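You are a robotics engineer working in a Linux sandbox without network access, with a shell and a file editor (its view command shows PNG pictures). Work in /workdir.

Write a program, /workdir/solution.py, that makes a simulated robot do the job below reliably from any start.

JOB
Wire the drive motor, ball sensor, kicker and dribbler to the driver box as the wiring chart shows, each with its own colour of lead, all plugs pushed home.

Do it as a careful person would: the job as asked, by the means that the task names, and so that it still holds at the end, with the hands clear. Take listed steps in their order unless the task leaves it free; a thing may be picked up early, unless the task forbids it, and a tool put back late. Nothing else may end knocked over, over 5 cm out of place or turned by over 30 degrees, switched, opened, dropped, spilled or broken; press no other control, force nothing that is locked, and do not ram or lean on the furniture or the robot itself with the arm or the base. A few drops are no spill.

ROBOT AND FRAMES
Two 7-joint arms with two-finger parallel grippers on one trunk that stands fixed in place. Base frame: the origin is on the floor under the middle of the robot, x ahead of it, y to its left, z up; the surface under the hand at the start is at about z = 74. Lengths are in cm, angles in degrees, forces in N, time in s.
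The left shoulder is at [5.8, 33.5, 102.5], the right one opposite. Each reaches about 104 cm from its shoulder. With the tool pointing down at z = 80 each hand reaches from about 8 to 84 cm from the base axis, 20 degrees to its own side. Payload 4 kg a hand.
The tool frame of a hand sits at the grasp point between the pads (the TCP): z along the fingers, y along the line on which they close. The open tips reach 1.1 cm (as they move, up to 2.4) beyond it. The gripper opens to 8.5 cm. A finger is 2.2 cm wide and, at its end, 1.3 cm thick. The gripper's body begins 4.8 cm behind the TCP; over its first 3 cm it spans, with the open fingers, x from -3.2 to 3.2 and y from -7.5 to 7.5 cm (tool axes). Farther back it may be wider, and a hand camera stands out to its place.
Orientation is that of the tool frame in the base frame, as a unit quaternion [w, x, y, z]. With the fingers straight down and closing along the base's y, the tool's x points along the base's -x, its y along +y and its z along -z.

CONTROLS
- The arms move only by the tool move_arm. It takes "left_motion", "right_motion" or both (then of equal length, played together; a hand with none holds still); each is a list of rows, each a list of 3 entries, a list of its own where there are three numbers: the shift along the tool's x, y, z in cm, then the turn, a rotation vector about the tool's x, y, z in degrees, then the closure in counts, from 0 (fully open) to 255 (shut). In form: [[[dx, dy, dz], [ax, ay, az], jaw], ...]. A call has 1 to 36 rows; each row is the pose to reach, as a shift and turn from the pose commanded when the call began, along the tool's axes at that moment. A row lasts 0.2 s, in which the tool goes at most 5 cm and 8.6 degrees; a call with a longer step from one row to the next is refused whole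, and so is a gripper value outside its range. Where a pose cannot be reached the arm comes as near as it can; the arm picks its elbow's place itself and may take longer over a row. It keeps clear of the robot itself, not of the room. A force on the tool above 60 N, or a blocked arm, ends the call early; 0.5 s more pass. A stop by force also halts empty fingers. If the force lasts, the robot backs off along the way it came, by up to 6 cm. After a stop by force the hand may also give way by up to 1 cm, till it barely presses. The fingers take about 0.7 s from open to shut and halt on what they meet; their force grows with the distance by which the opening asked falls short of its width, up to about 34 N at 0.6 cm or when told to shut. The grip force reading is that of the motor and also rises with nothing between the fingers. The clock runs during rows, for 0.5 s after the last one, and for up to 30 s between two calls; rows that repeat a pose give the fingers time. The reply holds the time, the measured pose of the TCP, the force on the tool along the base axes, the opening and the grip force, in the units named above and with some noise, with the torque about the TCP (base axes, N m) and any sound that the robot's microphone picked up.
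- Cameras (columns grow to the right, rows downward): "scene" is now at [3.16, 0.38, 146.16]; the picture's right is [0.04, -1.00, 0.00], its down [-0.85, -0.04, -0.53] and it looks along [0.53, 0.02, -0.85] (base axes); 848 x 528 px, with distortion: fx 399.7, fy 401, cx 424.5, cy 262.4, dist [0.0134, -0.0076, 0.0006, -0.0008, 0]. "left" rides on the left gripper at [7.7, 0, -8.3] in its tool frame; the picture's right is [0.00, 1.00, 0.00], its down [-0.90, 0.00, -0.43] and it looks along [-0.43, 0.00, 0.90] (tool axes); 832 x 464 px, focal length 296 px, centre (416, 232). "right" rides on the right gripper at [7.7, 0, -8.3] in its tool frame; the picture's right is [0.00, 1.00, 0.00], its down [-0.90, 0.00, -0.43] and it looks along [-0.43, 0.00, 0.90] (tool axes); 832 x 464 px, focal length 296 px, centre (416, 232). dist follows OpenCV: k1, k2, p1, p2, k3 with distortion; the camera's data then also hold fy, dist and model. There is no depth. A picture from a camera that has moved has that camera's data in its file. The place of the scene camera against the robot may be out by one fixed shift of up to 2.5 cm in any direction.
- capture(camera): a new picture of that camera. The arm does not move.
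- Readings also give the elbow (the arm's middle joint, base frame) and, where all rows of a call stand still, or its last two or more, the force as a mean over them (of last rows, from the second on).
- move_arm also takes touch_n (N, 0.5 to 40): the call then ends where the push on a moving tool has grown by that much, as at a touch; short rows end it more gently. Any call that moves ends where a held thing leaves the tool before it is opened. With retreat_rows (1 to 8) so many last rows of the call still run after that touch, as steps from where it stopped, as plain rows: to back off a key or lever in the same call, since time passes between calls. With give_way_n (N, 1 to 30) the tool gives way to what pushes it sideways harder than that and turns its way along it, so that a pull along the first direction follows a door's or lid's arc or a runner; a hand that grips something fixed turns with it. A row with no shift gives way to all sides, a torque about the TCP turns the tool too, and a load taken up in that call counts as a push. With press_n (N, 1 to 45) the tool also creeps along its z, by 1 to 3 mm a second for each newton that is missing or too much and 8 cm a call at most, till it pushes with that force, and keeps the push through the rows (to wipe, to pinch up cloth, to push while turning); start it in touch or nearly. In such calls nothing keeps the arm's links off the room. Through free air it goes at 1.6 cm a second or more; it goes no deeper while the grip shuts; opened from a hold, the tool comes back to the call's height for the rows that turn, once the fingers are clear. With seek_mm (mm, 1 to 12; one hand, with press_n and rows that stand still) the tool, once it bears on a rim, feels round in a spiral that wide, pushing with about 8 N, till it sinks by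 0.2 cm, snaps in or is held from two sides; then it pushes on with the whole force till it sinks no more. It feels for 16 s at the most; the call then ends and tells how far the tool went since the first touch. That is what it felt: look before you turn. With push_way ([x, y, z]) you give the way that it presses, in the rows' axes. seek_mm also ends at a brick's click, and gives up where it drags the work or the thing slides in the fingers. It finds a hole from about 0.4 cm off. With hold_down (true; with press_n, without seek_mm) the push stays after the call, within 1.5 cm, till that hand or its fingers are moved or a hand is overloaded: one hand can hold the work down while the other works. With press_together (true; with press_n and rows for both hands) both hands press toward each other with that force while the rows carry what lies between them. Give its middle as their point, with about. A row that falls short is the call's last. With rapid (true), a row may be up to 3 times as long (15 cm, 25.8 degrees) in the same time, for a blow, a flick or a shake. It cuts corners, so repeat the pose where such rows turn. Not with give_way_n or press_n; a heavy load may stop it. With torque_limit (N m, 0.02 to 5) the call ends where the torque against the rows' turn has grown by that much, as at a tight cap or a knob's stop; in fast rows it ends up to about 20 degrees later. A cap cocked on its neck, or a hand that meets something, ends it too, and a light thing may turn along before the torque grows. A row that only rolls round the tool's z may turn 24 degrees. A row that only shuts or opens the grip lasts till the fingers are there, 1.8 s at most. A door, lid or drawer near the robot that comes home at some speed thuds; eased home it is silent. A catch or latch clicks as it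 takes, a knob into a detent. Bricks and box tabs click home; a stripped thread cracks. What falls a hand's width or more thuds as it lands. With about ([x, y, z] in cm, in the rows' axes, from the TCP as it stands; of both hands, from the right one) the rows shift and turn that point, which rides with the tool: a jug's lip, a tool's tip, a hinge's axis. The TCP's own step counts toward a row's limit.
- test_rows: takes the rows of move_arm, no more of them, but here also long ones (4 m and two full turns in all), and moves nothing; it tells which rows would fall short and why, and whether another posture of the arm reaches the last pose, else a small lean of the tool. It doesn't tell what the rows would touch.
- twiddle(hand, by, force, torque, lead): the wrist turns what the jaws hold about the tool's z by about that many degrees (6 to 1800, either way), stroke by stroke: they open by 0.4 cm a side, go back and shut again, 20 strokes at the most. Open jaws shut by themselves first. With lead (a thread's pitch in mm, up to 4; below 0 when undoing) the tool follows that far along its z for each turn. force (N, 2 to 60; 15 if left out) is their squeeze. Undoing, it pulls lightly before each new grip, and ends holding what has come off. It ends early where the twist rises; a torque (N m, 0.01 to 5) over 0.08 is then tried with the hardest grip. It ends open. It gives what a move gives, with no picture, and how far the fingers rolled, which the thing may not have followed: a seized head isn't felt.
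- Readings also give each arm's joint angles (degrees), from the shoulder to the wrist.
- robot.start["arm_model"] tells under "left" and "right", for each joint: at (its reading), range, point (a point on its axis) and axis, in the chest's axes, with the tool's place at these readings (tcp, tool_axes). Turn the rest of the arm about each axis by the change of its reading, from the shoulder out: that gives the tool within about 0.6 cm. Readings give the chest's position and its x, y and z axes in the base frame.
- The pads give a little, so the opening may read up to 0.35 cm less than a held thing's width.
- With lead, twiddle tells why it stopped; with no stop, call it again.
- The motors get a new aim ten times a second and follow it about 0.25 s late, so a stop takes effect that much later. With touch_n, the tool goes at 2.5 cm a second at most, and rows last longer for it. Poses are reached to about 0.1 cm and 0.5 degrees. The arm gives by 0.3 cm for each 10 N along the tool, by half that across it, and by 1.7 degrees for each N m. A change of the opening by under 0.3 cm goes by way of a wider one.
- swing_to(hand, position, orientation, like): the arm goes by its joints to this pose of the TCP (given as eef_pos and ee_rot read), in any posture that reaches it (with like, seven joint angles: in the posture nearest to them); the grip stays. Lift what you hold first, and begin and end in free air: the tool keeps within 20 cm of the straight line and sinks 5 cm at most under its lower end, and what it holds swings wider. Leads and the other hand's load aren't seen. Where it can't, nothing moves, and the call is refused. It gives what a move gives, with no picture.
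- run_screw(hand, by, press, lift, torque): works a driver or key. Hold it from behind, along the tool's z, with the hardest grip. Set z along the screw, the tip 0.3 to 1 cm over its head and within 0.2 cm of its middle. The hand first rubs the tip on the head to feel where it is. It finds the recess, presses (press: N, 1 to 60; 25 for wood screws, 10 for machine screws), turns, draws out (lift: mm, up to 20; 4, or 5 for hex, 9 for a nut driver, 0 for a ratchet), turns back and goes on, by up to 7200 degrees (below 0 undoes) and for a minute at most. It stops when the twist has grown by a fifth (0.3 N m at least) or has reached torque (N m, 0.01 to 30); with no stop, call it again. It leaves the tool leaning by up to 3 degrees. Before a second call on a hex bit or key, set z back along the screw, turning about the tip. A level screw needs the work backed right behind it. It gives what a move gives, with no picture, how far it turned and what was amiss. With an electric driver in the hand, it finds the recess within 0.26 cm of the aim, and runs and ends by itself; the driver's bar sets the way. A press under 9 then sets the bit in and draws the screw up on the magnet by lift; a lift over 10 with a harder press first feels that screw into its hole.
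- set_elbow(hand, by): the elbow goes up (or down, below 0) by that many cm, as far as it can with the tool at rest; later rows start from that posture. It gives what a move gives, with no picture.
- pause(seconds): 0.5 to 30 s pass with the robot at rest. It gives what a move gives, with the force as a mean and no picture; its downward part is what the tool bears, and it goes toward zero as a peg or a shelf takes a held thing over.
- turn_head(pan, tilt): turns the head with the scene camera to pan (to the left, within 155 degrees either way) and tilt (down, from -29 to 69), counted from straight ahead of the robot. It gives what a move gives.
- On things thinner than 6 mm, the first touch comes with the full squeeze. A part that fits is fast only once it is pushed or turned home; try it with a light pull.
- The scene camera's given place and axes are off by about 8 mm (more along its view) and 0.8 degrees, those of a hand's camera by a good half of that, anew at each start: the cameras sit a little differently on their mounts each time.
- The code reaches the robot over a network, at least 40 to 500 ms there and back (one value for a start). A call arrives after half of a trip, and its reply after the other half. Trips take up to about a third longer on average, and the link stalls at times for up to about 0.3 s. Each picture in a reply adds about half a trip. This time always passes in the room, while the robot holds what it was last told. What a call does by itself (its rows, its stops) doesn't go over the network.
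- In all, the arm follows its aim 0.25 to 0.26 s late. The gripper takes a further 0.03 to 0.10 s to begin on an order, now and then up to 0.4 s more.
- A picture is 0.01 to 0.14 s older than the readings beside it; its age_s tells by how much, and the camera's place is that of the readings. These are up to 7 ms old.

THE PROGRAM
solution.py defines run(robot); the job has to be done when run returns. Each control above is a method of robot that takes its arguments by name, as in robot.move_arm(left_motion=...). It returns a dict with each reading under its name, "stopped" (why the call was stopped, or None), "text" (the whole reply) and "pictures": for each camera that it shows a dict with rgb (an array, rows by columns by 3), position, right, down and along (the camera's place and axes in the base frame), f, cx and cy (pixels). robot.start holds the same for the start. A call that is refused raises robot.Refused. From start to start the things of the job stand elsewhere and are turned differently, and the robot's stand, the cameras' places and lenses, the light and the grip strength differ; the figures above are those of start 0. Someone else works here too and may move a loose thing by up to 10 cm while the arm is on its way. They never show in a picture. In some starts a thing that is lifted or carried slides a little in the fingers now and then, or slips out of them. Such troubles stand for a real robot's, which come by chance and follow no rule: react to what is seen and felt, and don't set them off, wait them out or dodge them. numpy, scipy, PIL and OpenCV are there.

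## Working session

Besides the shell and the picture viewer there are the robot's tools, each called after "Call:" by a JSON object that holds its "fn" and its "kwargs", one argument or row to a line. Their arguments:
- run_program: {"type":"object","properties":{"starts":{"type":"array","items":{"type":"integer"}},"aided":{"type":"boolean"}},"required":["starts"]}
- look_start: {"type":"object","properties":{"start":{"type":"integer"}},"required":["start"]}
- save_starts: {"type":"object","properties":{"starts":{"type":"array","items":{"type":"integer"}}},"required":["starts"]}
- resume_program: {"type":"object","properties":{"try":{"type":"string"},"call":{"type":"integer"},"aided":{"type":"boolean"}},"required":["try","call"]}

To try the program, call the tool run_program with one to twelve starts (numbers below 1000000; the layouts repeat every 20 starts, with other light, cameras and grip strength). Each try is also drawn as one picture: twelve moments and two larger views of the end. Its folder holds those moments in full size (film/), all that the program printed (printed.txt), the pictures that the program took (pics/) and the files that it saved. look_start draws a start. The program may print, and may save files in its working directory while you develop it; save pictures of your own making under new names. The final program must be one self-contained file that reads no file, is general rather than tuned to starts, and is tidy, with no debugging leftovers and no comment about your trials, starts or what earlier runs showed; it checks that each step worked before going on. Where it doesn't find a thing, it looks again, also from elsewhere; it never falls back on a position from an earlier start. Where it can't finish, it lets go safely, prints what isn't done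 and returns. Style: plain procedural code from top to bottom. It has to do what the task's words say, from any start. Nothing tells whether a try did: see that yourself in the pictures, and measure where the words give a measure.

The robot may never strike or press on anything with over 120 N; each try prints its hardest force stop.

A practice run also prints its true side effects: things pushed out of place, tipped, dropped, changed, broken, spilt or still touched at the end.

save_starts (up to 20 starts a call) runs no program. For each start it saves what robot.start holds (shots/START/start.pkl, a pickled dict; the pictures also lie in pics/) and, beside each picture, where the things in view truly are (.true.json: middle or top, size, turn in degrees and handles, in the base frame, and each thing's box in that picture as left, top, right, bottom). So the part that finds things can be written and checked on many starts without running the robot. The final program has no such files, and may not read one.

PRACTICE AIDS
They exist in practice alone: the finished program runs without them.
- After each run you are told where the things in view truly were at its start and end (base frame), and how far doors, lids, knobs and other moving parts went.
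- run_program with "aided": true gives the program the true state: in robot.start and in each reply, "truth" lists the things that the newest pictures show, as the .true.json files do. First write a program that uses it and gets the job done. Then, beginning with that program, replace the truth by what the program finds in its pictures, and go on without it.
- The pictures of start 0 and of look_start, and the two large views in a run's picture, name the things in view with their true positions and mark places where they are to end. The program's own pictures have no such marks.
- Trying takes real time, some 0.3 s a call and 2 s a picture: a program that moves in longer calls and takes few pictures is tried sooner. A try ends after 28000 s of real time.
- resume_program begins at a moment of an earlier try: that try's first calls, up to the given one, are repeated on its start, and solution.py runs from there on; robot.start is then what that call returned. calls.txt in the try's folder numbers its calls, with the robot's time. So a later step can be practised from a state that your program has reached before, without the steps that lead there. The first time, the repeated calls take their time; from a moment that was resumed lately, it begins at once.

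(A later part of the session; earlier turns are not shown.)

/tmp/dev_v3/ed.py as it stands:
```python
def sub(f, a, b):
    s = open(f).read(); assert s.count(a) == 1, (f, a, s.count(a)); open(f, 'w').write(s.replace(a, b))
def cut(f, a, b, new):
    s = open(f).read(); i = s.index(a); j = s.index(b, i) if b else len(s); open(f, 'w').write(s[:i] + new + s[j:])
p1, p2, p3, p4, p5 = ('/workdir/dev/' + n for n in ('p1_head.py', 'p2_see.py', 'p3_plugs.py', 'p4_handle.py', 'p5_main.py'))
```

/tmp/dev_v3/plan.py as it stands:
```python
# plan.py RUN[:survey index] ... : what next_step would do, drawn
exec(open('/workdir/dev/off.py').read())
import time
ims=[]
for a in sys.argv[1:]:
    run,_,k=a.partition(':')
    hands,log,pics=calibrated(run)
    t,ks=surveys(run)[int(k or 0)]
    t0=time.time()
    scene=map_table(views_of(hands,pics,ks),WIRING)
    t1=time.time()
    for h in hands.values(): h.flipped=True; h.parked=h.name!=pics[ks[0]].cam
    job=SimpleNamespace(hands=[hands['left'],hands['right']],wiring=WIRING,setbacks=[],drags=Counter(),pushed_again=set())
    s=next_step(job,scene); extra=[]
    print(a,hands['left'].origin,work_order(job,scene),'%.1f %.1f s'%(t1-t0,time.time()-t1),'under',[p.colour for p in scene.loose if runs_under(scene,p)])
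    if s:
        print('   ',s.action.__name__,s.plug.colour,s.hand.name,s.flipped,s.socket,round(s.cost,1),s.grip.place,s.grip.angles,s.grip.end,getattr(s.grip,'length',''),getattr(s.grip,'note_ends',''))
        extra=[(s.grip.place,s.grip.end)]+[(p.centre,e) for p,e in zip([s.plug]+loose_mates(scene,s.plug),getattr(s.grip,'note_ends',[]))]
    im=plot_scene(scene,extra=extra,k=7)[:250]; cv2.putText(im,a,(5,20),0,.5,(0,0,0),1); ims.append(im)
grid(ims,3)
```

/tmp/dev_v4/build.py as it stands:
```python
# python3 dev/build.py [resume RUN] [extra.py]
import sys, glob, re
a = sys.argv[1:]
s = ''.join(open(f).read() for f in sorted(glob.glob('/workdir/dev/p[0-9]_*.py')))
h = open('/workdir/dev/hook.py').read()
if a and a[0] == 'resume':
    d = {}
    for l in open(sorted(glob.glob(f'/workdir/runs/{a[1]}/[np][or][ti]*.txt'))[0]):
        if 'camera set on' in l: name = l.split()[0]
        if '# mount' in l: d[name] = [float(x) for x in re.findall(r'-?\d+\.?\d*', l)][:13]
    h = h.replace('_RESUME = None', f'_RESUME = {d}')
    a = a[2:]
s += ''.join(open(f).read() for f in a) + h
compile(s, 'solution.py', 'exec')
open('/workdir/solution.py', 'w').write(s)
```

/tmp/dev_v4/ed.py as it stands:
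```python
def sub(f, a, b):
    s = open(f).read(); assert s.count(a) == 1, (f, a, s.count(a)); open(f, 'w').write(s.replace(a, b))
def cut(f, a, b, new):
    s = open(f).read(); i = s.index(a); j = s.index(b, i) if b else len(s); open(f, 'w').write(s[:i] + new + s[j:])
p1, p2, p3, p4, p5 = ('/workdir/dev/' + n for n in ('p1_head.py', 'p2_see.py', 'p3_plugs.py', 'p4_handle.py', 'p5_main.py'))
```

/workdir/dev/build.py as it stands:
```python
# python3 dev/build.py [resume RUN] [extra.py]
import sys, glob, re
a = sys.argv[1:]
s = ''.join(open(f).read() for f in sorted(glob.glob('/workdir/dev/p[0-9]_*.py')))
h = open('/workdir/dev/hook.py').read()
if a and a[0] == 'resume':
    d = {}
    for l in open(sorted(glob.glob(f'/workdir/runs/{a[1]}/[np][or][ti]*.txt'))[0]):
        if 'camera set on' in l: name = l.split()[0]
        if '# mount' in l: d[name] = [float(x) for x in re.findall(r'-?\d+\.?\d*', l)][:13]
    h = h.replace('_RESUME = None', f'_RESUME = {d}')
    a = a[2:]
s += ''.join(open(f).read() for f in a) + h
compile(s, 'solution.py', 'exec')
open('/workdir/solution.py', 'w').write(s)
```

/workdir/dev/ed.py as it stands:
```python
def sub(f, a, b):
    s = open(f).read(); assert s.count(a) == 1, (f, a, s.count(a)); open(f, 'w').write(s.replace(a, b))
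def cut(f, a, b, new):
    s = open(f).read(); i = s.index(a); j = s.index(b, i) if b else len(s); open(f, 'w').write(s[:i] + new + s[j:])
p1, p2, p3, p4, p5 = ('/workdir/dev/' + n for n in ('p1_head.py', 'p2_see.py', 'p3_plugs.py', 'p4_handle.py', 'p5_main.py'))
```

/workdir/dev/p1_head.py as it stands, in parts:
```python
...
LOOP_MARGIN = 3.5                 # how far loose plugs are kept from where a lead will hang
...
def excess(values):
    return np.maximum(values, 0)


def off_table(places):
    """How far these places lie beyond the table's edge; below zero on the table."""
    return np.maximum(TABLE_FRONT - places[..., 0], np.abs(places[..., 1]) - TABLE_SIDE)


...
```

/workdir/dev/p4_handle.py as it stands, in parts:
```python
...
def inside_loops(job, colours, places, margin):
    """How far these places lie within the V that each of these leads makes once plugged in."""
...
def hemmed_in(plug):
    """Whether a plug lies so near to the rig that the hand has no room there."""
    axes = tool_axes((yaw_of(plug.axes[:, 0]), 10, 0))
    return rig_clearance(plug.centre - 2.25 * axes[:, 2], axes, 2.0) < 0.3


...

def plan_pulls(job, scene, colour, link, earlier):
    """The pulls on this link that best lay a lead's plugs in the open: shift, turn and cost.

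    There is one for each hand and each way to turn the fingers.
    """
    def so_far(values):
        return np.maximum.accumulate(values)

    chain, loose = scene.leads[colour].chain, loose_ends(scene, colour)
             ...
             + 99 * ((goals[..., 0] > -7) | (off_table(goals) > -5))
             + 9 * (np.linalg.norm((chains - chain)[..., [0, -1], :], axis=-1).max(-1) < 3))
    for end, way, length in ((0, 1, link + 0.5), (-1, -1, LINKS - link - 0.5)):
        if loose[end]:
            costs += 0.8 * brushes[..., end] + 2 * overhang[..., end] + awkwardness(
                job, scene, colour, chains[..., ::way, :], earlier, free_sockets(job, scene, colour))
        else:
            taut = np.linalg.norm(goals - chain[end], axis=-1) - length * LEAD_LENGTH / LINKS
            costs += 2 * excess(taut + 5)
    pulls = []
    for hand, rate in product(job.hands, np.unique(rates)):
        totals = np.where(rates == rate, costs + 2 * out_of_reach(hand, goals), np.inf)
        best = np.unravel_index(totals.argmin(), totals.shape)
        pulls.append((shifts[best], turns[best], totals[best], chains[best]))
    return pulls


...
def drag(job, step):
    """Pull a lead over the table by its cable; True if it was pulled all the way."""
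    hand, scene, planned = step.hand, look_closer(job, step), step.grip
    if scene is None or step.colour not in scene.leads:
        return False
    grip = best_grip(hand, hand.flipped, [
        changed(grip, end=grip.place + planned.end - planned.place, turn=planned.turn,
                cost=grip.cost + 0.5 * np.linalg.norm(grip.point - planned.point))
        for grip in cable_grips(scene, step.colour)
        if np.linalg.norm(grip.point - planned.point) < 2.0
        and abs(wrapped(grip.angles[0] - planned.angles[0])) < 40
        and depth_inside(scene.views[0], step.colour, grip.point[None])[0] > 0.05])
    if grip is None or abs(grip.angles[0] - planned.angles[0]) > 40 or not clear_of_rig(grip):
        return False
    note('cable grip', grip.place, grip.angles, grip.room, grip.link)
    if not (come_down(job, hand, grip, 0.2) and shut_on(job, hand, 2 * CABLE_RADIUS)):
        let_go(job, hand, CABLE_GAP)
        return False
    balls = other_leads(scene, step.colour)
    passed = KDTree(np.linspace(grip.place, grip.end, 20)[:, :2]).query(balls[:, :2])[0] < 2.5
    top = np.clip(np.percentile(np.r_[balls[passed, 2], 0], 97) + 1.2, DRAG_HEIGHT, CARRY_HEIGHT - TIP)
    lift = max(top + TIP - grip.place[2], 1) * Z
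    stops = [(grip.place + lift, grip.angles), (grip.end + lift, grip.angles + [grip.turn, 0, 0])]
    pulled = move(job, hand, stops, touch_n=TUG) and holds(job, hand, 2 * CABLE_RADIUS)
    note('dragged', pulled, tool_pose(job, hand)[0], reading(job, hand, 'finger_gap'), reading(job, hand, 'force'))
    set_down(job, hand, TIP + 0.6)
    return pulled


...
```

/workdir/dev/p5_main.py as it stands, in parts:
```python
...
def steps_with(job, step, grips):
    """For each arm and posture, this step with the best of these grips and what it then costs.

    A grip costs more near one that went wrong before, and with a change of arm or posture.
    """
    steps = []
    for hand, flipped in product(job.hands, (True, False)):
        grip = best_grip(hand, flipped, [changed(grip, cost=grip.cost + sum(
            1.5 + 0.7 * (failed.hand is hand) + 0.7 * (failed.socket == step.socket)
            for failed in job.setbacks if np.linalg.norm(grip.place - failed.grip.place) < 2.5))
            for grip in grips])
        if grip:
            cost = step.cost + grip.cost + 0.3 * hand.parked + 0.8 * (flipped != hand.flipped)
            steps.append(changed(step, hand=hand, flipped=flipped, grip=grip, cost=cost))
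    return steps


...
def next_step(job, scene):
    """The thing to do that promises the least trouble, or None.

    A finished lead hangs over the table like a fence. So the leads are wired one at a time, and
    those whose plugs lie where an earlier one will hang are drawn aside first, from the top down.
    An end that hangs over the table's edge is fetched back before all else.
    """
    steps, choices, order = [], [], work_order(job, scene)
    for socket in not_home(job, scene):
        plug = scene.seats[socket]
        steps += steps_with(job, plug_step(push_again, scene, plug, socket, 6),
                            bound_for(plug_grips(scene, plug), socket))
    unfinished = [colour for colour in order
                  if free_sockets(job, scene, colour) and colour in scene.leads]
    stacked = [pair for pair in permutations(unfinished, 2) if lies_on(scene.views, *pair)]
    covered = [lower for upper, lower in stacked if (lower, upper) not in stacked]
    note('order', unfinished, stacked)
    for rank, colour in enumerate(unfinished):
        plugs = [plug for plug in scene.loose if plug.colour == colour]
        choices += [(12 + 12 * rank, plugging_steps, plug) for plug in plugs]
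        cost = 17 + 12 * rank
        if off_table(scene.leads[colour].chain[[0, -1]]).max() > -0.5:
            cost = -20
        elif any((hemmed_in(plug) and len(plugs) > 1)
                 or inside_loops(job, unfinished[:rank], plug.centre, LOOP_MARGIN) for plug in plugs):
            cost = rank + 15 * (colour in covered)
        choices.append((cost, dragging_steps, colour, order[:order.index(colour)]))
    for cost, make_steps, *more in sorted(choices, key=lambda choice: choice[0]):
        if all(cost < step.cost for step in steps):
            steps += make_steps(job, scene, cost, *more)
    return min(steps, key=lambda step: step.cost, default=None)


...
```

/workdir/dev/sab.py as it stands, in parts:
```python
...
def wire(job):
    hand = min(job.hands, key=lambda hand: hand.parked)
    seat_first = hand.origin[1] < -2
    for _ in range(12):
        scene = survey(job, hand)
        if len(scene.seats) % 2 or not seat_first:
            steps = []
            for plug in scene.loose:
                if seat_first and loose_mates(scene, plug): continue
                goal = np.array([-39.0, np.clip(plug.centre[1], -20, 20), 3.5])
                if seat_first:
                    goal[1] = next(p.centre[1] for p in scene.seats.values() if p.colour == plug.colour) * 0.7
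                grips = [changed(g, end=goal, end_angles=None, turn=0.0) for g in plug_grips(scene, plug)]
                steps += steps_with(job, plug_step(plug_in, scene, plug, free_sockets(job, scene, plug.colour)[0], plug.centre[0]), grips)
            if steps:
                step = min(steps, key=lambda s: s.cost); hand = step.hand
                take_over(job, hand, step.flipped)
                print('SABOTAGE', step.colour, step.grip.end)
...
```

View /workdir/v/a.png

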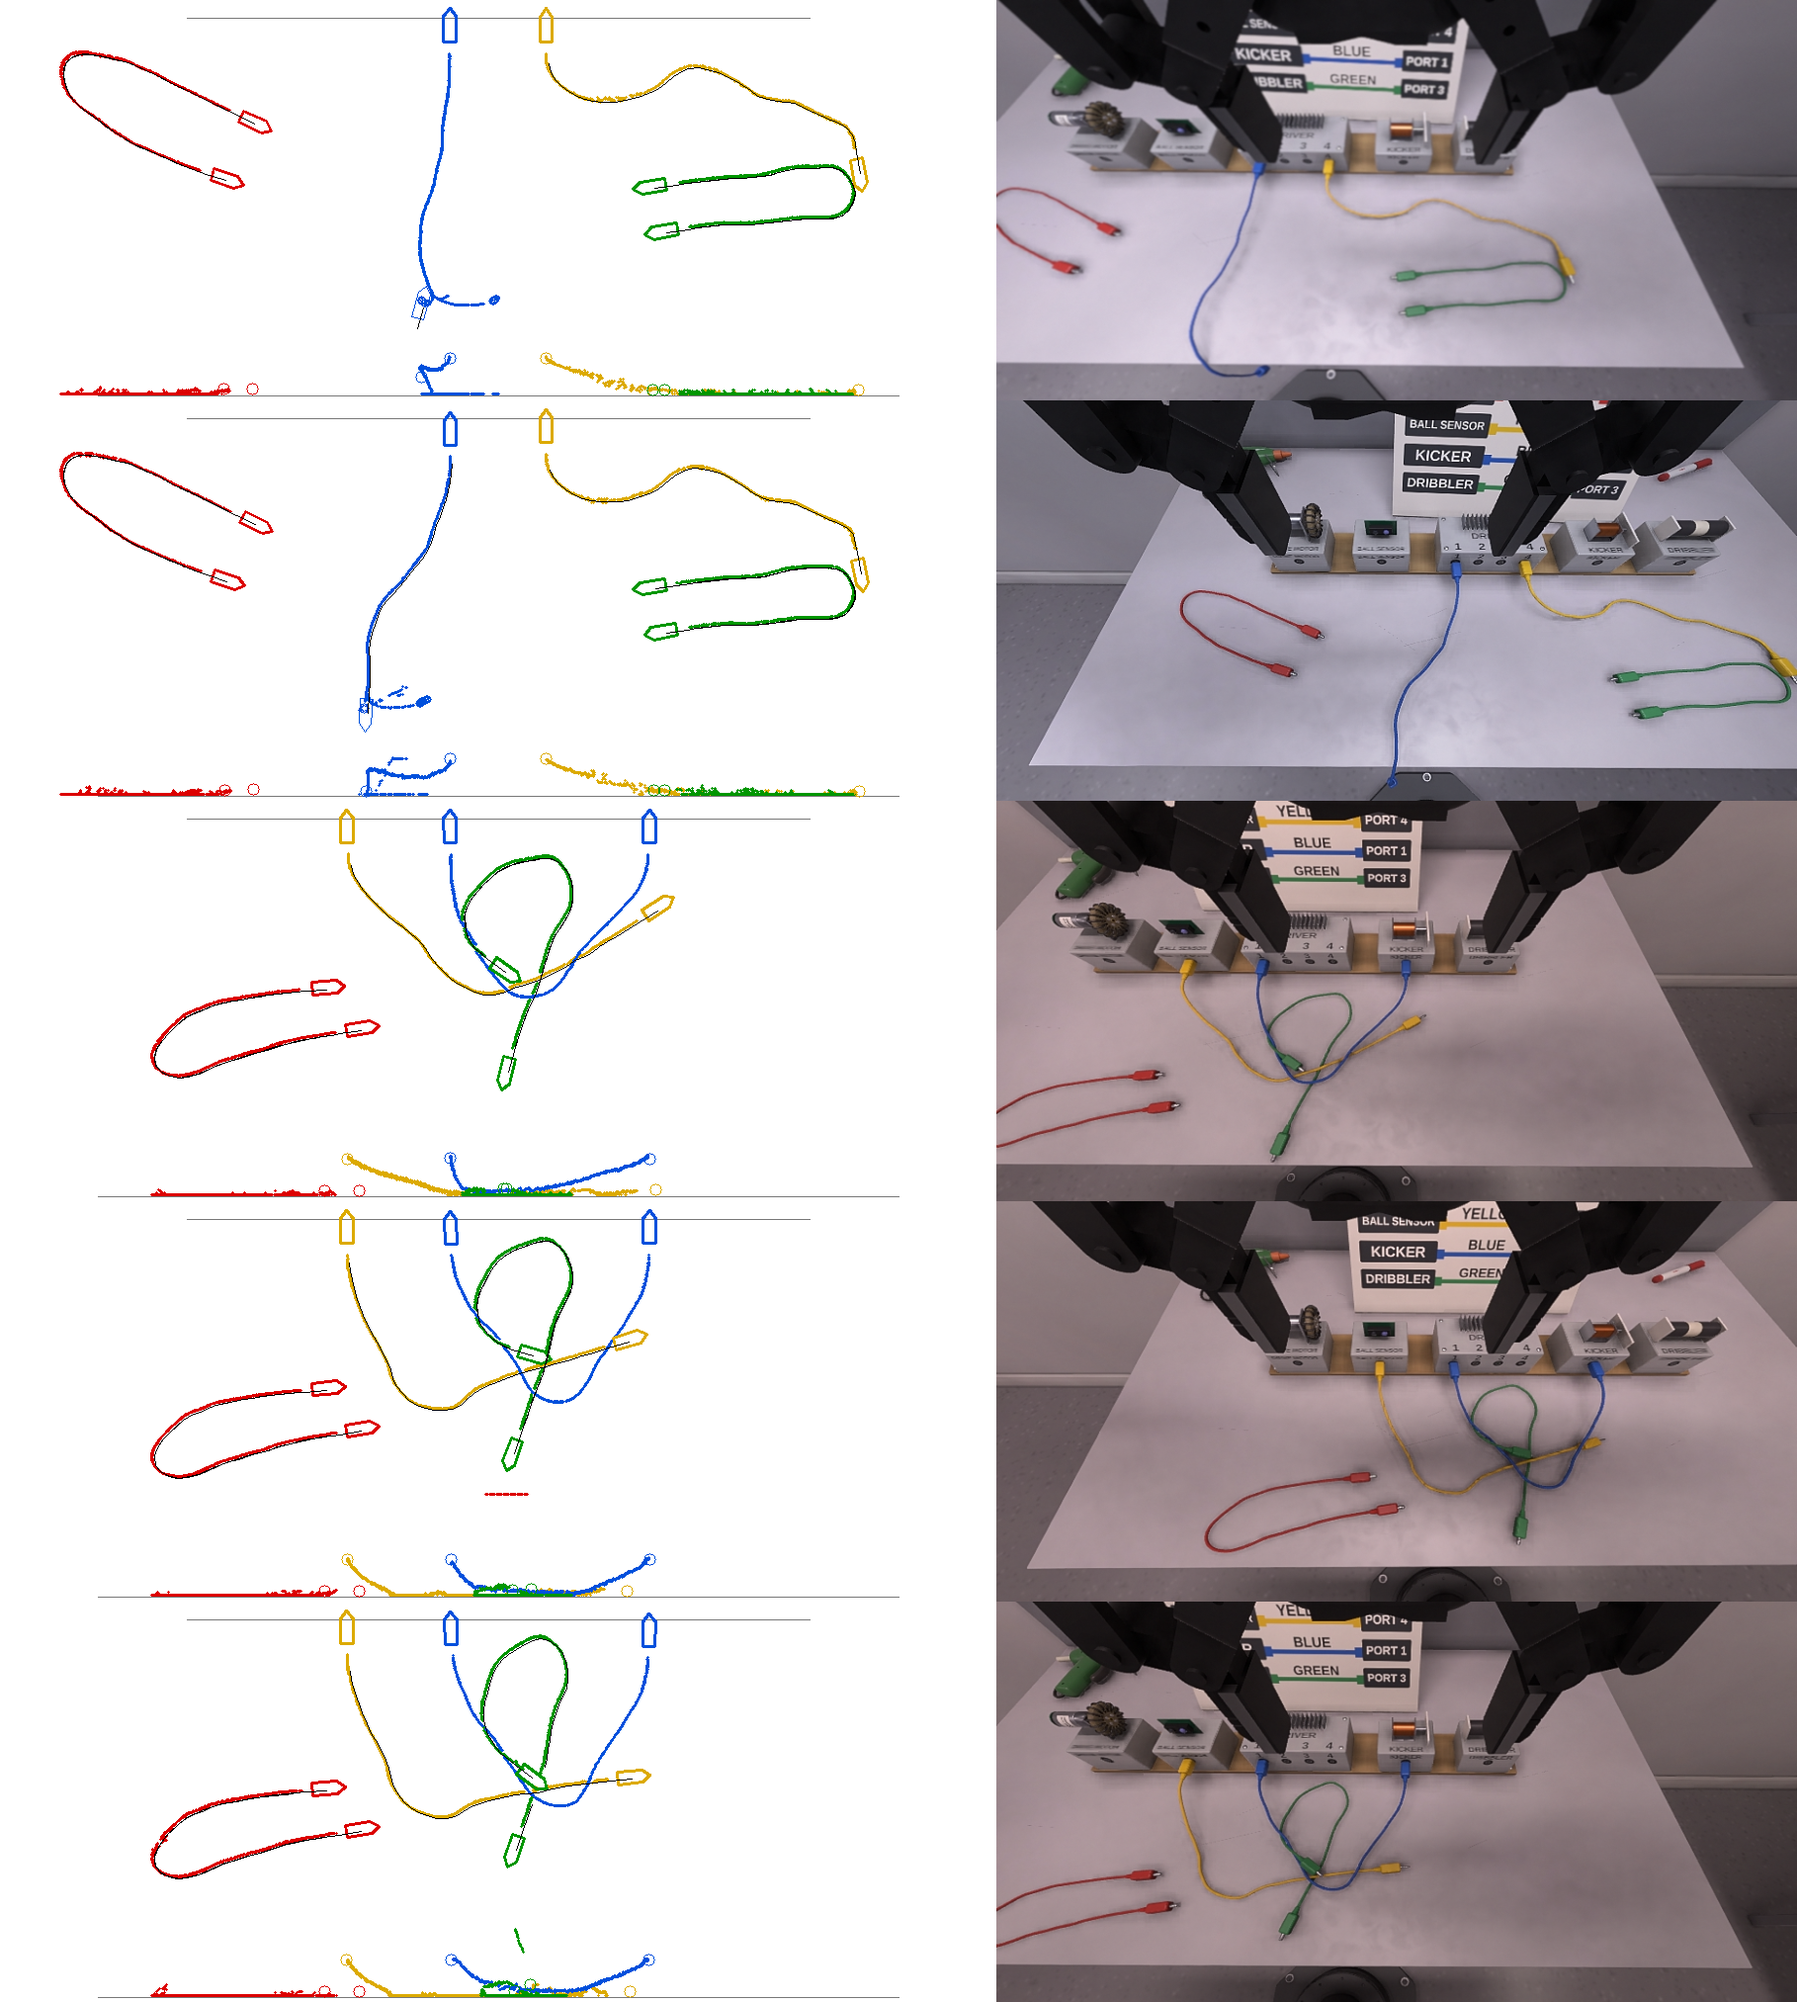

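```bash
cd /workdir && cat > /tmp/e4.py <<'EOF'
exec(open('/workdir/dev/ed.py').read())
sub(p4, '''            costs += 2 * excess(taut + 5)
''', '''            costs += 2 * excess(taut + 5) + 99 * (length < 4)
''')
sub(p4, '''def plan_pulls(job,''', '''def hangs_over_edge(scene, colour):
    return off_table(scene.leads[colour].chain[[0, -1]]).max() > -0.5


def plan_pulls(job,''')
sub(p4, '''    stops = [(grip.place + lift, grip.angles), (grip.end + lift, grip.angles + [grip.turn, 0, 0])]
''', '''    arch = 10 * hangs_over_edge(step.scene, step.colour) * Z      # helps a plug up over the edge
    stops = [(grip.place + lift, grip.angles),
             ((grip.place + grip.end) / 2 + lift + arch, grip.angles + [grip.turn / 2, 0, 0]),
             (grip.end + lift, grip.angles + [grip.turn, 0, 0])]
''')
sub(p5, '''        choices += [(12 + 12 * rank, plugging_steps, plug) for plug in plugs]
        cost = 17 + 12 * rank
        if off_table(scene.leads[colour].chain[[0, -1]]).max() > -0.5:
            cost = -20
        elif any((hemmed_in(plug) and len(plugs) > 1)
                 or inside_loops(job, unfinished[:rank], plug.centre, LOOP_MARGIN) for plug in plugs):
            cost = rank + 15 * (colour in covered)
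        choices.append((cost, dragging_steps, colour, order[:order.index(colour)]))
''', '''        plugging, dragging = 12 + 12 * rank, 17 + 12 * rank
        if hangs_over_edge(scene, colour):
            plugging, dragging = -40, -25
        elif any((hemmed_in(plug) and len(plugs) > 1)
                 or inside_loops(job, unfinished[:rank], plug.centre, LOOP_MARGIN) for plug in plugs):
            dragging = rank + 15 * (colour in covered)
        choices += [(plugging, plugging_steps, plug) for plug in plugs]
        choices.append((dragging, dragging_steps, colour, order[:order.index(colour)]))
''')
sub(p5, '''    An end that hangs over the table's edge is fetched back before all else.
''', '''    A lead that hangs over the table's edge comes before all else: one end is plugged in so that
    it cannot fall, then the other is drawn up.
''')
sub(p5, '''1.5 + 0.7 * (failed.hand is hand)''', '''2.5 + 0.7 * (failed.hand is hand)''')
EOF
python3 /tmp/e4.py && python3 dev/plan.py 019_start28@{31,35,39,43} 019_start38@{51,55,63} 019_start21@{37,41,45,49} 019_start30@{23,27,39,43} 019_start36@{27,31,35} 2>&1 | grep -v "order" | cut -c1-150
```

```text
019_start28@31 [54.    0.01 74.08] 6.1 1.5 s
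    plug_in green left True 4 -39.1 [-19.31 -13.87   2.66] [49.94 11.62  0.  ] [-1.6  -1.8   6.25]  
019_start28@35 [54.    0.01 74.08] 4.2 0.8 s
    plug_in green left True 4 -39.2 [-18.79  -8.85   2.65] [18.23 10.38  0.  ] [-1.6  -1.8   6.25]  
019_start28@39 [54.    0.01 74.08] 4.5 0.7 s
    plug_in green right True 4 -39.1 [-18.91  -8.9    2.64] [17.88  9.88  0.  ] [-1.6  -1.8   6.25]  
019_start28@43 [54.    0.01 74.08] 4.8 0.6 s
    plug_in green right True 7 -36.8 [-12.57 -30.95   2.85] [12.32  3.36  0.  ] [ -1.6  -30.     6.25]  
019_start38@51 [63.97 -4.94 74.02] 4.4 3.6 s
    drag blue left True None -21.7 [-27.95   8.51   4.17] [14.44  0.    0.  ] [-7.17 20.51  4.17] 11 0.0
019_start38@55 [63.97 -4.94 74.02] 4.8 3.3 s
    drag blue left True None -21.6 [-27.83   8.62   4.33] [14.32  0.    0.  ] [-7.05 20.62  4.33] 11 0.0
019_start38@63 [63.97 -4.94 74.02] 3.6 2.3 s
    drag blue left True None -22.4 [-28.15  14.59   3.14] [0.25 0.   0.  ] [-8.83 19.76  3.14] 12 0.0
019_start21@37 [63.99 -4.97 74.03] 4.6 2.7 s
    drag yellow right True None -21.9 [-27.62 -12.19   2.37] [-32.98   0.     0.  ] [-9.24  6.19  2.37] 12 0.0
019_start21@41 [63.99 -4.97 74.03] 4.6 11.7 s
    drag green right True None 5.8 [-26.57  -7.61   2.37] [197.79   0.     0.  ] [-26.57 -33.61   2.37] 13 0.0
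019_start21@45 [63.99 -4.97 74.03] 6.7 3.4 s
    drag yellow right True None -21.7 [-27.39 -15.95   3.16] [-9.13  0.    0.  ] [-10.07  -5.95   3.16] 13 0.0
019_start21@49 [63.99 -4.97 74.03] 5.0 10.4 s
    drag green right True None 4.0 [-15.59 -21.55   2.37] [203.2   0.    0. ] [-19.59 -28.48   2.37] 17 16.0
019_start30@23 [54.   -0.01 74.07] 5.8 0.6 s
    plug_in green right True 4 -39.3 [-16.34  -3.08   2.65] [53.6  10.42  0.  ] [-1.6  -1.8   6.25]  
019_start30@27 [54.   -0.01 74.07] 4.6 0.7 s
    plug_in green right True 7 -31.9 [-9.56 19.87  2.96] [86.84  3.12  0.  ] [ -1.6  -30.     6.25]  
019_start30@39 [54.   -0.01 74.07] 4.6 3.8 s
    drag green right True None 6.1 [-21.24  -1.81   2.37] [-0.4  0.   0. ] [-19.24  -5.27   2.37] 17 8.0
019_start30@43 [54.   -0.01 74.07] 5.2 5.0 s
    drag green right True None 6.1 [-19.16  -4.99   2.37] [187.64   0.     0.  ] [-20.2   -1.13   2.37] 2 0.0
019_start36@27 [49.02  0.02 74.02] 5.1 1.1 s
    plug_in green right True 4 -38.6 [-19.4  -12.06   2.63] [60.57  5.87  0.  ] [-1.6  -1.8   6.25]  
019_start36@31 [49.02  0.02 74.02] 4.2 10.3 s
    drag yellow right True None 3.3 [ -5.96 -28.     2.37] [-66.02   0.     0.  ] [-15.96 -45.32   2.37] 12 0.0
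019_start36@35 [49.02  0.02 74.02] 4.9 4.6 s
    drag green right True None 4.6 [-12.19 -19.74   2.37] [88.15  0.    0.  ] [-12.19 -35.74   2.37] 5 0.0
```

View /workdir/v/a.png

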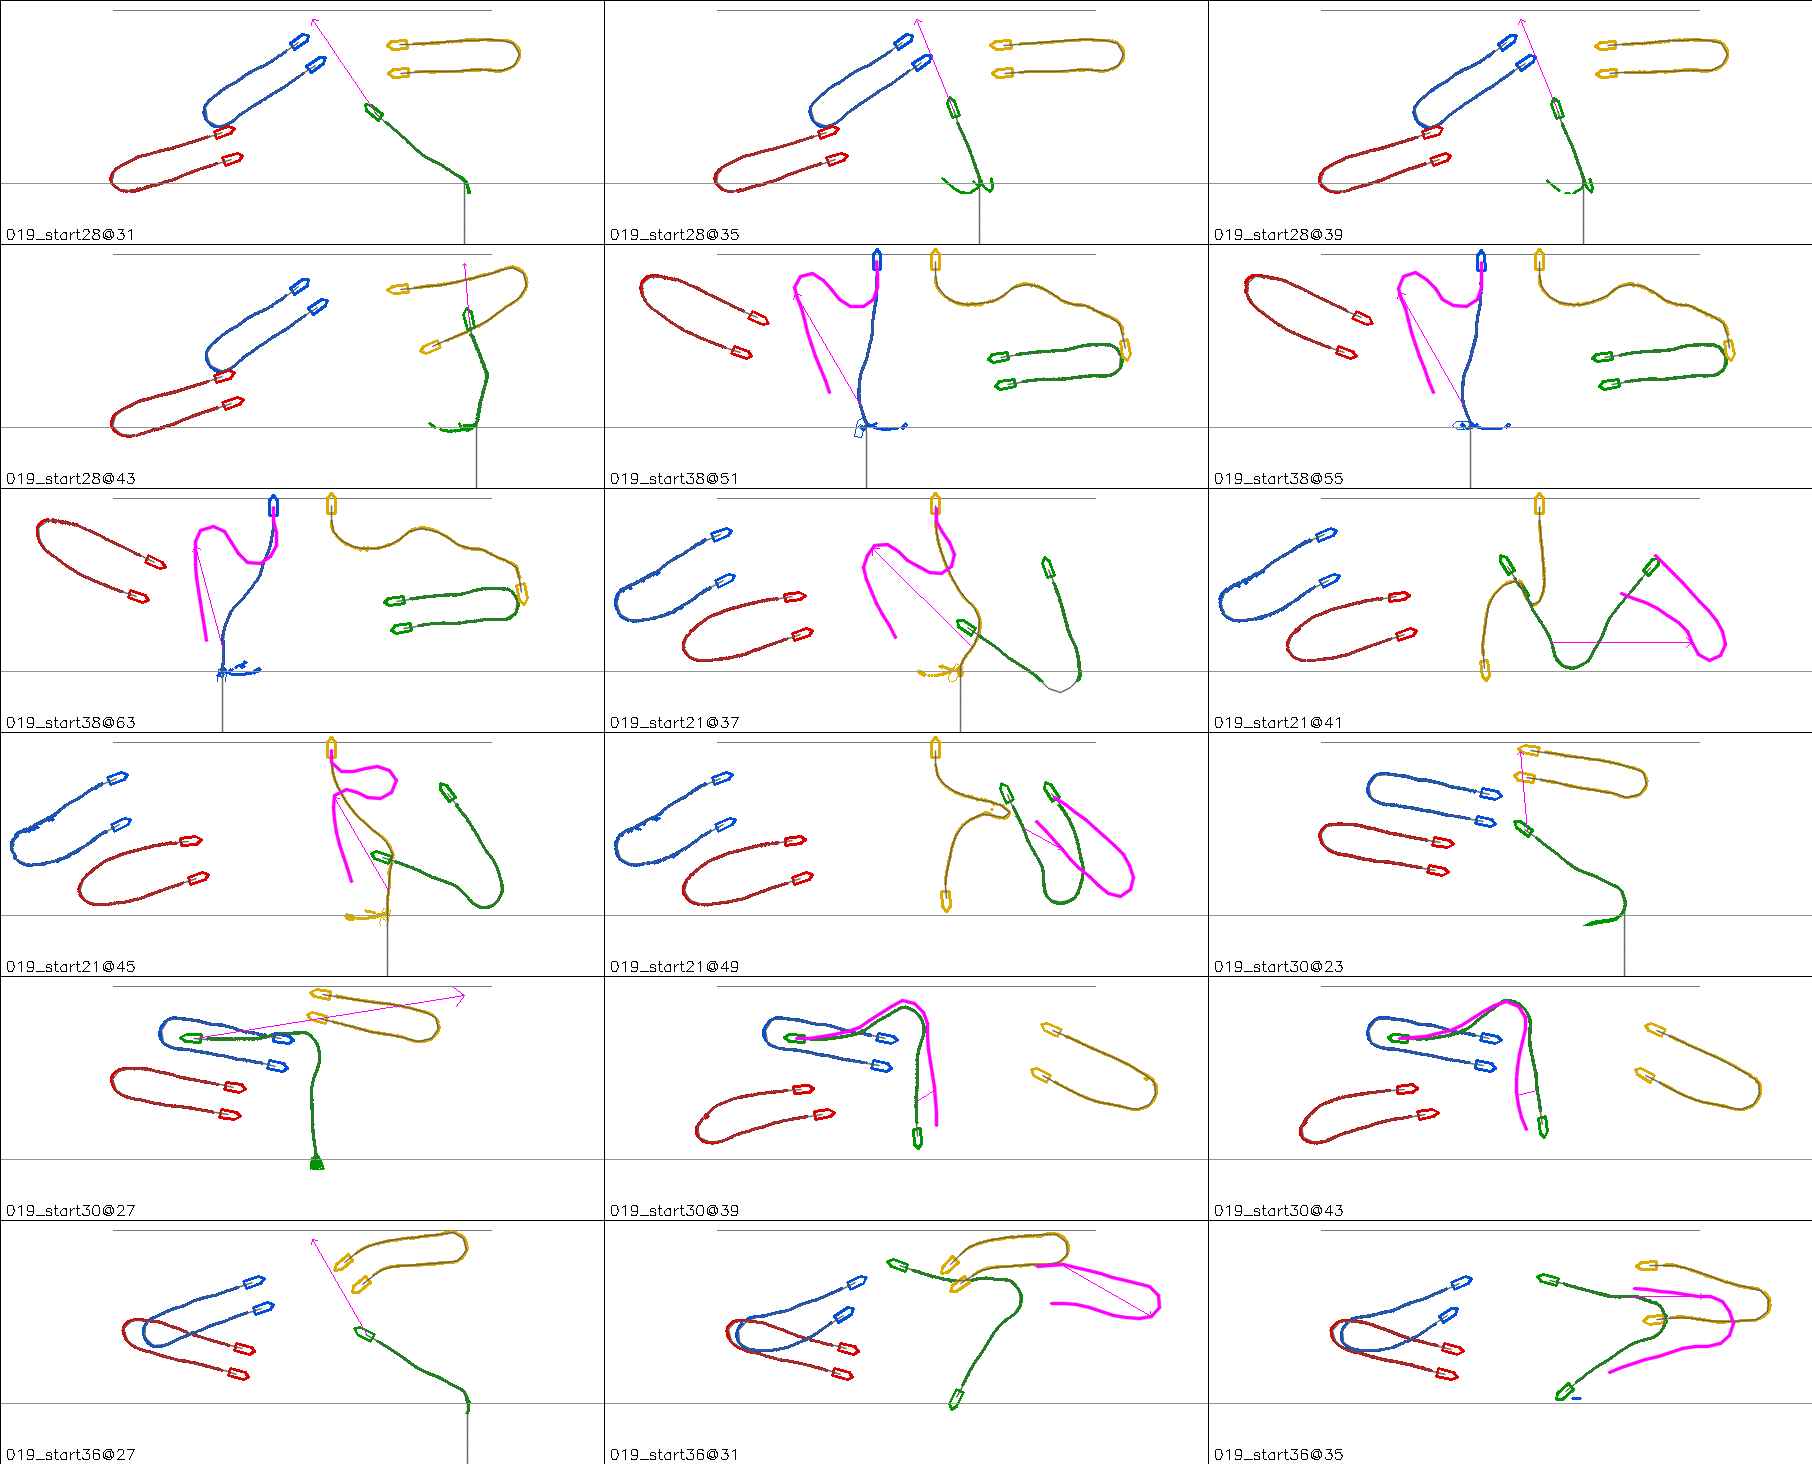

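```bash
cd /workdir && sed -i 's/chain\[\[0, -1\]\]).max() > -0.5/chain[[0, -1]]).max() > -2/' dev/p4_handle.py && grep -n -A2 "def hangs_over_edge" dev/p4_handle.py && sed -i 's/if seat_first and loose_mates(scene, plug): continue/if (seat_first and loose_mates(scene, plug)) or (not seat_first and plug.colour == "red"): continue/; s/goal = np.array(\[-39.0/goal = np.array([-37.0/' dev/sab.py && python3 dev/build.py dev/sab.py
```

```text
242:def hangs_over_edge(scene, colour):
243-    return off_table(scene.leads[colour].chain[[0, -1]]).max() > -2
244-
```

Call:
{"fn": "run_program", "kwargs": {
  "starts": [41,45,48,50,56,57,58,59]
}}

```text
start 41: the program ran to its end; ended at 1524 s after 630 calls; force stops 0; side effects: none; picture: runs/020_start41/film.png
truly, at the start (base frame, cm): red lead middle [38.9, 20.9, 74.3]; red plug middle [42.1, 8.4, 74.7], turned 125.0 degrees; red plug middle [46.8, 10.6, 74.7], turned 72.0 degrees; yellow lead middle [41.2, -17.5, 74.3]; yellow plug middle [44.4, -4.3, 74.7], turned 3.0 degrees; yellow plug middle [48.7, -7.2, 74.7], turned -105.0 degrees; blue lead middle [61.0, 21.7, 74.3]; blue plug middle [57.1, 9.8, 74.7], turned 80.0 degrees; blue plug middle [62.1, 8.5, 74.7], turned 87.0 degrees; green lead middle [42.6, -31.0, 74.4]; green plug middle [39.6, -17.5, 74.7], turned -86.0 degrees; green plug middle [47.3, -19.2, 74.7], turned -96.0 degrees
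truly, at the end (base frame, cm): red lead middle [52.3, 11.1, 76.4]; red plug middle [62.6, -3.2, 78.3], turned -45.0 degrees; red plug middle [62.6, 25.0, 78.3], turned -79.0 degrees; yellow lead middle [53.0, -0.9, 77.2]; yellow plug middle [62.8, 12.0, 78.3], turned 107.0 degrees; yellow plug middle [62.8, -10.4, 78.3], turned -57.0 degrees; blue lead middle [52.1, -8.4, 76.4]; blue plug middle [62.5, -22.0, 78.4], turned 9.0 degrees; blue plug middle [62.5, 0.4, 78.3], turned -26.0 degrees; green lead middle [52.4, -20.9, 76.2]; green plug middle [62.5, -6.8, 78.4], turned 171.0 degrees; green plug middle [62.6, -35.0, 78.3], turned 28.0 degrees
All eight plugs are home.   # wall 1981 cpu 279

start 45: the program ran to its end; ended at 834 s after 377 calls; force stops 0; side effects: tr green lead a on the floor; picture: runs/020_start45/film.png
truly, at the start (base frame, cm): red lead middle [38.5, 28.2, 74.3]; red plug middle [32.4, 16.7, 74.7], turned 82.0 degrees; red plug middle [37.3, 15.2, 74.7], turned 30.0 degrees; yellow lead middle [49.3, -19.9, 74.3]; yellow plug middle [42.5, -8.6, 74.7], turned -78.0 degrees; yellow plug middle [47.4, -6.8, 74.7], turned -66.0 degrees; blue lead middle [53.5, 30.3, 74.3]; blue plug middle [46.0, 19.7, 74.7], turned 140.0 degrees; blue plug middle [50.8, 17.6, 74.7], turned 123.0 degrees; green lead middle [33.2, -12.8, 74.3]; green plug middle [33.8, 0.2, 74.7], turned 158.0 degrees; green plug middle [38.8, -1.1, 74.7], turned 91.0 degrees
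truly, at the end (base frame, cm): red lead middle [47.3, 20.9, 76.4]; red plug middle [57.6, 6.8, 78.3], turned -34.0 degrees; red plug middle [57.5, 35.0, 78.4], turned 3.0 degrees; yellow lead middle [47.5, 7.5, 76.2]; yellow plug middle [57.8, 22.0, 78.3], turned -77.0 degrees; yellow plug middle [57.8, -0.4, 78.3], turned 17.0 degrees; blue lead middle [46.8, 1.1, 76.3]; blue plug middle [57.5, -12.0, 78.4], turned -27.0 degrees; blue plug middle [57.5, 10.4, 78.4], turned -17.0 degrees; green lead middle [25.1, -4.1, 3.0]; green plug middle [31.1, -16.9, 0.7], turned -166.0 degrees; green plug middle [13.1, -14.2, 5.3], turned 148.0 degrees
Socket 8 from the left lacks its green plug.   # wall 1448 cpu 134

start 48: the program ran to its end; ended at 849 s after 394 calls; force stops 0; side effects: tr green lead a on the floor; tr green lead b on the floor; picture: runs/020_start48/film.png
truly, at the start (base frame, cm): red lead middle [25.0, 26.1, 74.2]; red plug middle [26.5, 13.2, 74.7], turned -73.0 degrees; red plug middle [31.4, 14.8, 74.7], turned -165.0 degrees; yellow lead middle [45.6, -30.8, 74.3]; yellow plug middle [42.4, -18.0, 74.7], turned -95.0 degrees; yellow plug middle [47.6, -17.7, 74.7], turned -83.0 degrees; blue lead middle [39.0, 9.8, 74.3]; blue plug middle [43.9, -2.4, 74.7], turned 138.0 degrees; blue plug middle [48.1, 0.7, 74.7], turned 127.0 degrees; green lead middle [25.9, -22.5, 74.2]; green plug middle [30.8, -10.5, 74.7], turned -29.0 degrees; green plug middle [35.1, -13.3, 74.7], turned -26.0 degrees; wiring chart middle [74.5, 2.8, 87.3], turned -92.0 degrees
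truly, at the end (base frame, cm): red lead middle [42.3, 15.9, 76.4]; red plug middle [52.5, 1.8, 78.4], turned -1.0 degrees; red plug middle [52.5, 30.0, 78.4], turned 12.0 degrees; yellow lead middle [43.5, 6.0, 77.6]; yellow plug middle [52.8, 17.0, 78.3], turned -90.0 degrees; yellow plug middle [52.8, -5.4, 78.3], turned -71.0 degrees; blue lead middle [41.2, -5.4, 76.2]; blue plug middle [52.5, -17.0, 78.4], turned -10.0 degrees; blue plug middle [52.5, 5.4, 78.3], turned 1.0 degrees; green lead middle [13.8, -18.1, 4.5]
Socket 8 from the left lacks its green plug.   # wall 1539 cpu 136

start 50: the program ran to its end; ended at 999 s after 408 calls; force stops 0; side effects: tr green lead a on the floor; picture: runs/020_start50/film.png
truly, at the start (base frame, cm): red lead middle [35.1, 25.9, 74.3]; red plug middle [30.3, 13.8, 74.7], turned 88.0 degrees; red plug middle [35.4, 12.9, 74.7], turned 36.0 degrees; yellow lead middle [47.9, -15.9, 74.3]; yellow plug middle [47.5, -2.7, 74.7], turned -107.0 degrees; yellow plug middle [52.6, -3.6, 74.7], turned -95.0 degrees; blue lead middle [44.3, 17.0, 74.3]; blue plug middle [39.3, 5.0, 74.7], turned 152.0 degrees; blue plug middle [44.4, 4.0, 74.7], turned 136.0 degrees; green lead middle [32.6, -14.4, 74.3]; green plug middle [33.1, -1.4, 74.7], turned 158.0 degrees; green plug middle [38.2, -2.7, 74.7], turned 92.0 degrees; wiring chart middle [79.5, 1.4, 87.3], turned -90.0 degrees
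truly, at the end (base frame, cm): red lead middle [42.3, 15.9, 76.4]; red plug middle [52.5, 1.8, 78.4], turned -26.0 degrees; red plug middle [52.5, 30.0, 78.4], turned 23.0 degrees; yellow lead middle [41.4, 4.6, 76.0]; yellow plug middle [52.8, 17.0, 78.3], turned -76.0 degrees; yellow plug middle [52.8, -5.4, 78.3], turned -89.0 degrees; blue lead middle [42.7, -3.0, 76.5]; blue plug middle [52.5, -16.9, 78.3], turned -107.0 degrees; blue plug middle [52.5, 5.4, 78.3], turned -71.0 degrees; green lead middle [20.9, -21.9, 1.8]; green plug middle [13.6, -11.1, 5.4], turned -81.0 degrees
Socket 8 from the left lacks its green plug.   # wall 1686 cpu 148

start 56: the program ran to its end; ended at 994 s after 476 calls; force stops 0; side effects: none; picture: runs/020_start56/film.png
truly, at the start (base frame, cm): red lead middle [28.2, 23.8, 74.4]; red plug middle [22.5, 12.1, 74.7], turned 153.0 degrees; red plug middle [27.2, 11.0, 74.7], turned 156.0 degrees; yellow lead middle [45.3, -21.1, 74.3]; yellow plug middle [39.0, -10.9, 74.7], turned -79.0 degrees; yellow plug middle [43.0, -7.7, 74.7], turned 76.0 degrees; blue lead middle [32.8, 20.4, 74.4]; blue plug middle [34.6, 7.5, 74.7], turned -59.0 degrees; blue plug middle [39.4, 9.2, 74.7], turned 33.0 degrees; green lead middle [24.3, -23.5, 74.3]; green plug middle [24.9, -10.5, 74.7], turned 158.0 degrees; green plug middle [30.0, -11.8, 74.7], turned 91.0 degrees; wiring chart middle [72.4, 4.4, 87.3], turned -80.0 degrees
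truly, at the end (base frame, cm): red lead middle [38.6, 13.5, 76.3]; red plug middle [47.5, 1.8, 78.3], turned -119.0 degrees; red plug middle [47.5, 29.9, 78.2], turned 161.0 degrees; yellow lead middle [45.3, -21.1, 74.3]; yellow plug middle [39.0, -10.9, 74.7], turned -113.0 degrees; yellow plug middle [43.0, -7.7, 74.7], turned 76.0 degrees; blue lead middle [39.8, -3.9, 77.5]; blue plug middle [47.5, -16.9, 78.4], turned -92.0 degrees; blue plug middle [47.5, 5.4, 78.4], turned -13.0 degrees; green lead middle [41.7, -18.1, 76.5]; green plug middle [47.5, -30.0, 78.4], turned 175.0 degrees; green plug middle [47.5, -1.8, 78.3], turned 133.0 degrees
solution.py:1155: RuntimeWarning: divide by zero encountered in divide
  sides = ((points[..., None, :] - points[..., :-1, None]) / np.diff(points)[..., None]).imag
solution.py:1155: RuntimeWarning: invalid value encountered in divide
  sides = ((points[..., None, :] - points[..., :-1, None]) / np.diff(points)[..., None]).imag
Socket 6 from the left lacks its yellow plug.   # wall 1355 cpu 163

start 57: the program ran to its end; ended at 1030 s after 507 calls; force stops 0; side effects: tr green lead a on the floor; tr green lead b on the floor; picture: runs/020_start57/film.png
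truly, at the start (base frame, cm): red lead middle [39.8, 17.1, 74.3]; red plug middle [30.3, 8.2, 74.7], turned -89.0 degrees; red plug middle [34.5, 5.2, 74.7], turned 47.0 degrees; yellow lead middle [49.4, -27.3, 74.3]; yellow plug middle [44.5, -15.4, 74.7], turned -96.0 degrees; yellow plug middle [49.6, -14.1, 74.7], turned 105.0 degrees; blue lead middle [45.9, 25.3, 74.4]; blue plug middle [49.1, 12.0, 74.7], turned -72.0 degrees; blue plug middle [52.7, 15.4, 74.7], turned -28.0 degrees; green lead middle [36.9, -19.9, 74.3]; green plug middle [30.7, -8.5, 74.7], turned -171.0 degrees; green plug middle [35.7, -6.9, 74.7], turned 122.0 degrees; wiring chart middle [75.8, 12.5, 87.3], turned -88.0 degrees
truly, at the end (base frame, cm): red lead middle [42.2, 15.9, 76.5]; red plug middle [52.5, 1.8, 78.4], turned -18.0 degrees; red plug middle [52.5, 30.0, 78.4], turned 8.0 degrees; yellow lead middle [41.1, 6.0, 76.0]; yellow plug middle [52.8, 17.0, 78.3], turned 15.0 degrees; yellow plug middle [52.8, -5.4, 78.3], turned 124.0 degrees; blue lead middle [41.1, -5.5, 76.3]; blue plug middle [52.5, -17.0, 78.4], turned -60.0 degrees; blue plug middle [52.5, 5.4, 78.4], turned 35.0 degrees; green lead middle [13.2, -26.4, 2.7]
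Socket 8 from the left lacks its green plug.   # wall 1766 cpu 152

start 58: the program ran to its end; ended at 1483 s after 657 calls; force stops 0; side effects: none; picture: runs/020_start58/film.png
truly, at the start (base frame, cm): red lead middle [49.5, 19.6, 74.4]; red plug middle [40.7, 10.2, 74.7], turned 171.0 degrees; red plug middle [45.1, 7.2, 74.7], turned -119.0 degrees; yellow lead middle [55.9, -35.2, 74.3]; yellow plug middle [52.0, -22.6, 74.7], turned -92.0 degrees; yellow plug middle [57.2, -22.1, 74.7], turned -80.0 degrees; blue lead middle [49.9, 7.3, 74.3]; blue plug middle [44.6, -4.5, 74.7], turned 89.0 degrees; blue plug middle [49.6, -5.8, 74.7], turned 79.0 degrees; green lead middle [46.2, -35.2, 74.3]; green plug middle [40.1, -23.8, 74.7], turned -172.0 degrees; green plug middle [45.1, -22.3, 74.7], turned 122.0 degrees
truly, at the end (base frame, cm): red lead middle [52.2, 10.9, 76.4]; red plug middle [62.5, -3.2, 78.4], turned -23.0 degrees; red plug middle [62.5, 25.0, 78.4], turned 17.0 degrees; yellow lead middle [51.2, 0.6, 76.1]; yellow plug middle [62.8, 12.0, 78.3], turned -85.0 degrees; yellow plug middle [62.8, -10.4, 78.3], turned -150.0 degrees; blue lead middle [51.1, -10.5, 76.0]; blue plug middle [62.5, -22.0, 78.3], turned -3.0 degrees; blue plug middle [62.5, 0.4, 78.3], turned -71.0 degrees; green lead middle [52.4, -21.0, 76.5]; green plug middle [62.5, -6.8, 78.4], turned -141.0 degrees; green plug middle [62.5, -35.0, 78.4], turned 177.0 degrees
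All eight plugs are home.   # wall 1969 cpu 333

start 59: the program ran to its end; ended at 1306 s after 532 calls; force stops 0; side effects: tr green lead b is still touched; picture: runs/020_start59/film.png
truly, at the start (base frame, cm): red lead middle [39.0, 26.9, 74.3]; red plug middle [37.4, 14.0, 74.7], turned 103.0 degrees; red plug middle [42.5, 14.4, 74.7], turned 51.0 degrees; yellow lead middle [41.9, -27.2, 74.3]; yellow plug middle [47.2, -15.1, 74.7], turned -133.0 degrees; yellow plug middle [51.4, -18.1, 74.7], turned -120.0 degrees; blue lead middle [50.7, 12.0, 74.3]; blue plug middle [47.9, 0.5, 74.7], turned -4.0 degrees; blue plug middle [52.8, -1.2, 74.7], turned 158.0 degrees; green lead middle [37.8, -7.9, 74.3]; green plug middle [36.2, 4.9, 74.7], turned 167.0 degrees; green plug middle [41.4, 4.5, 74.7], turned 101.0 degrees; wiring chart middle [80.4, 8.2, 87.3], turned -92.0 degrees
truly, at the end (base frame, cm): red lead middle [42.2, 16.0, 76.5]; red plug middle [52.5, 1.8, 78.4], turned -19.0 degrees; red plug middle [52.4, 30.0, 78.4], turned -44.0 degrees; yellow lead middle [41.3, 5.8, 76.0]; yellow plug middle [52.8, 17.0, 78.3], turned -85.0 degrees; yellow plug middle [52.8, -5.4, 78.3], turned -93.0 degrees; blue lead middle [41.1, -6.4, 76.2]; blue plug middle [52.5, -17.0, 78.4], turned -48.0 degrees; blue plug middle [52.5, 5.4, 78.4], turned -28.0 degrees; green plug middle [12.9, 0.4, 15.2], turned 36.0 degrees
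Socket 8 from the left lacks its green plug.   # wall 2392 cpu 229
```

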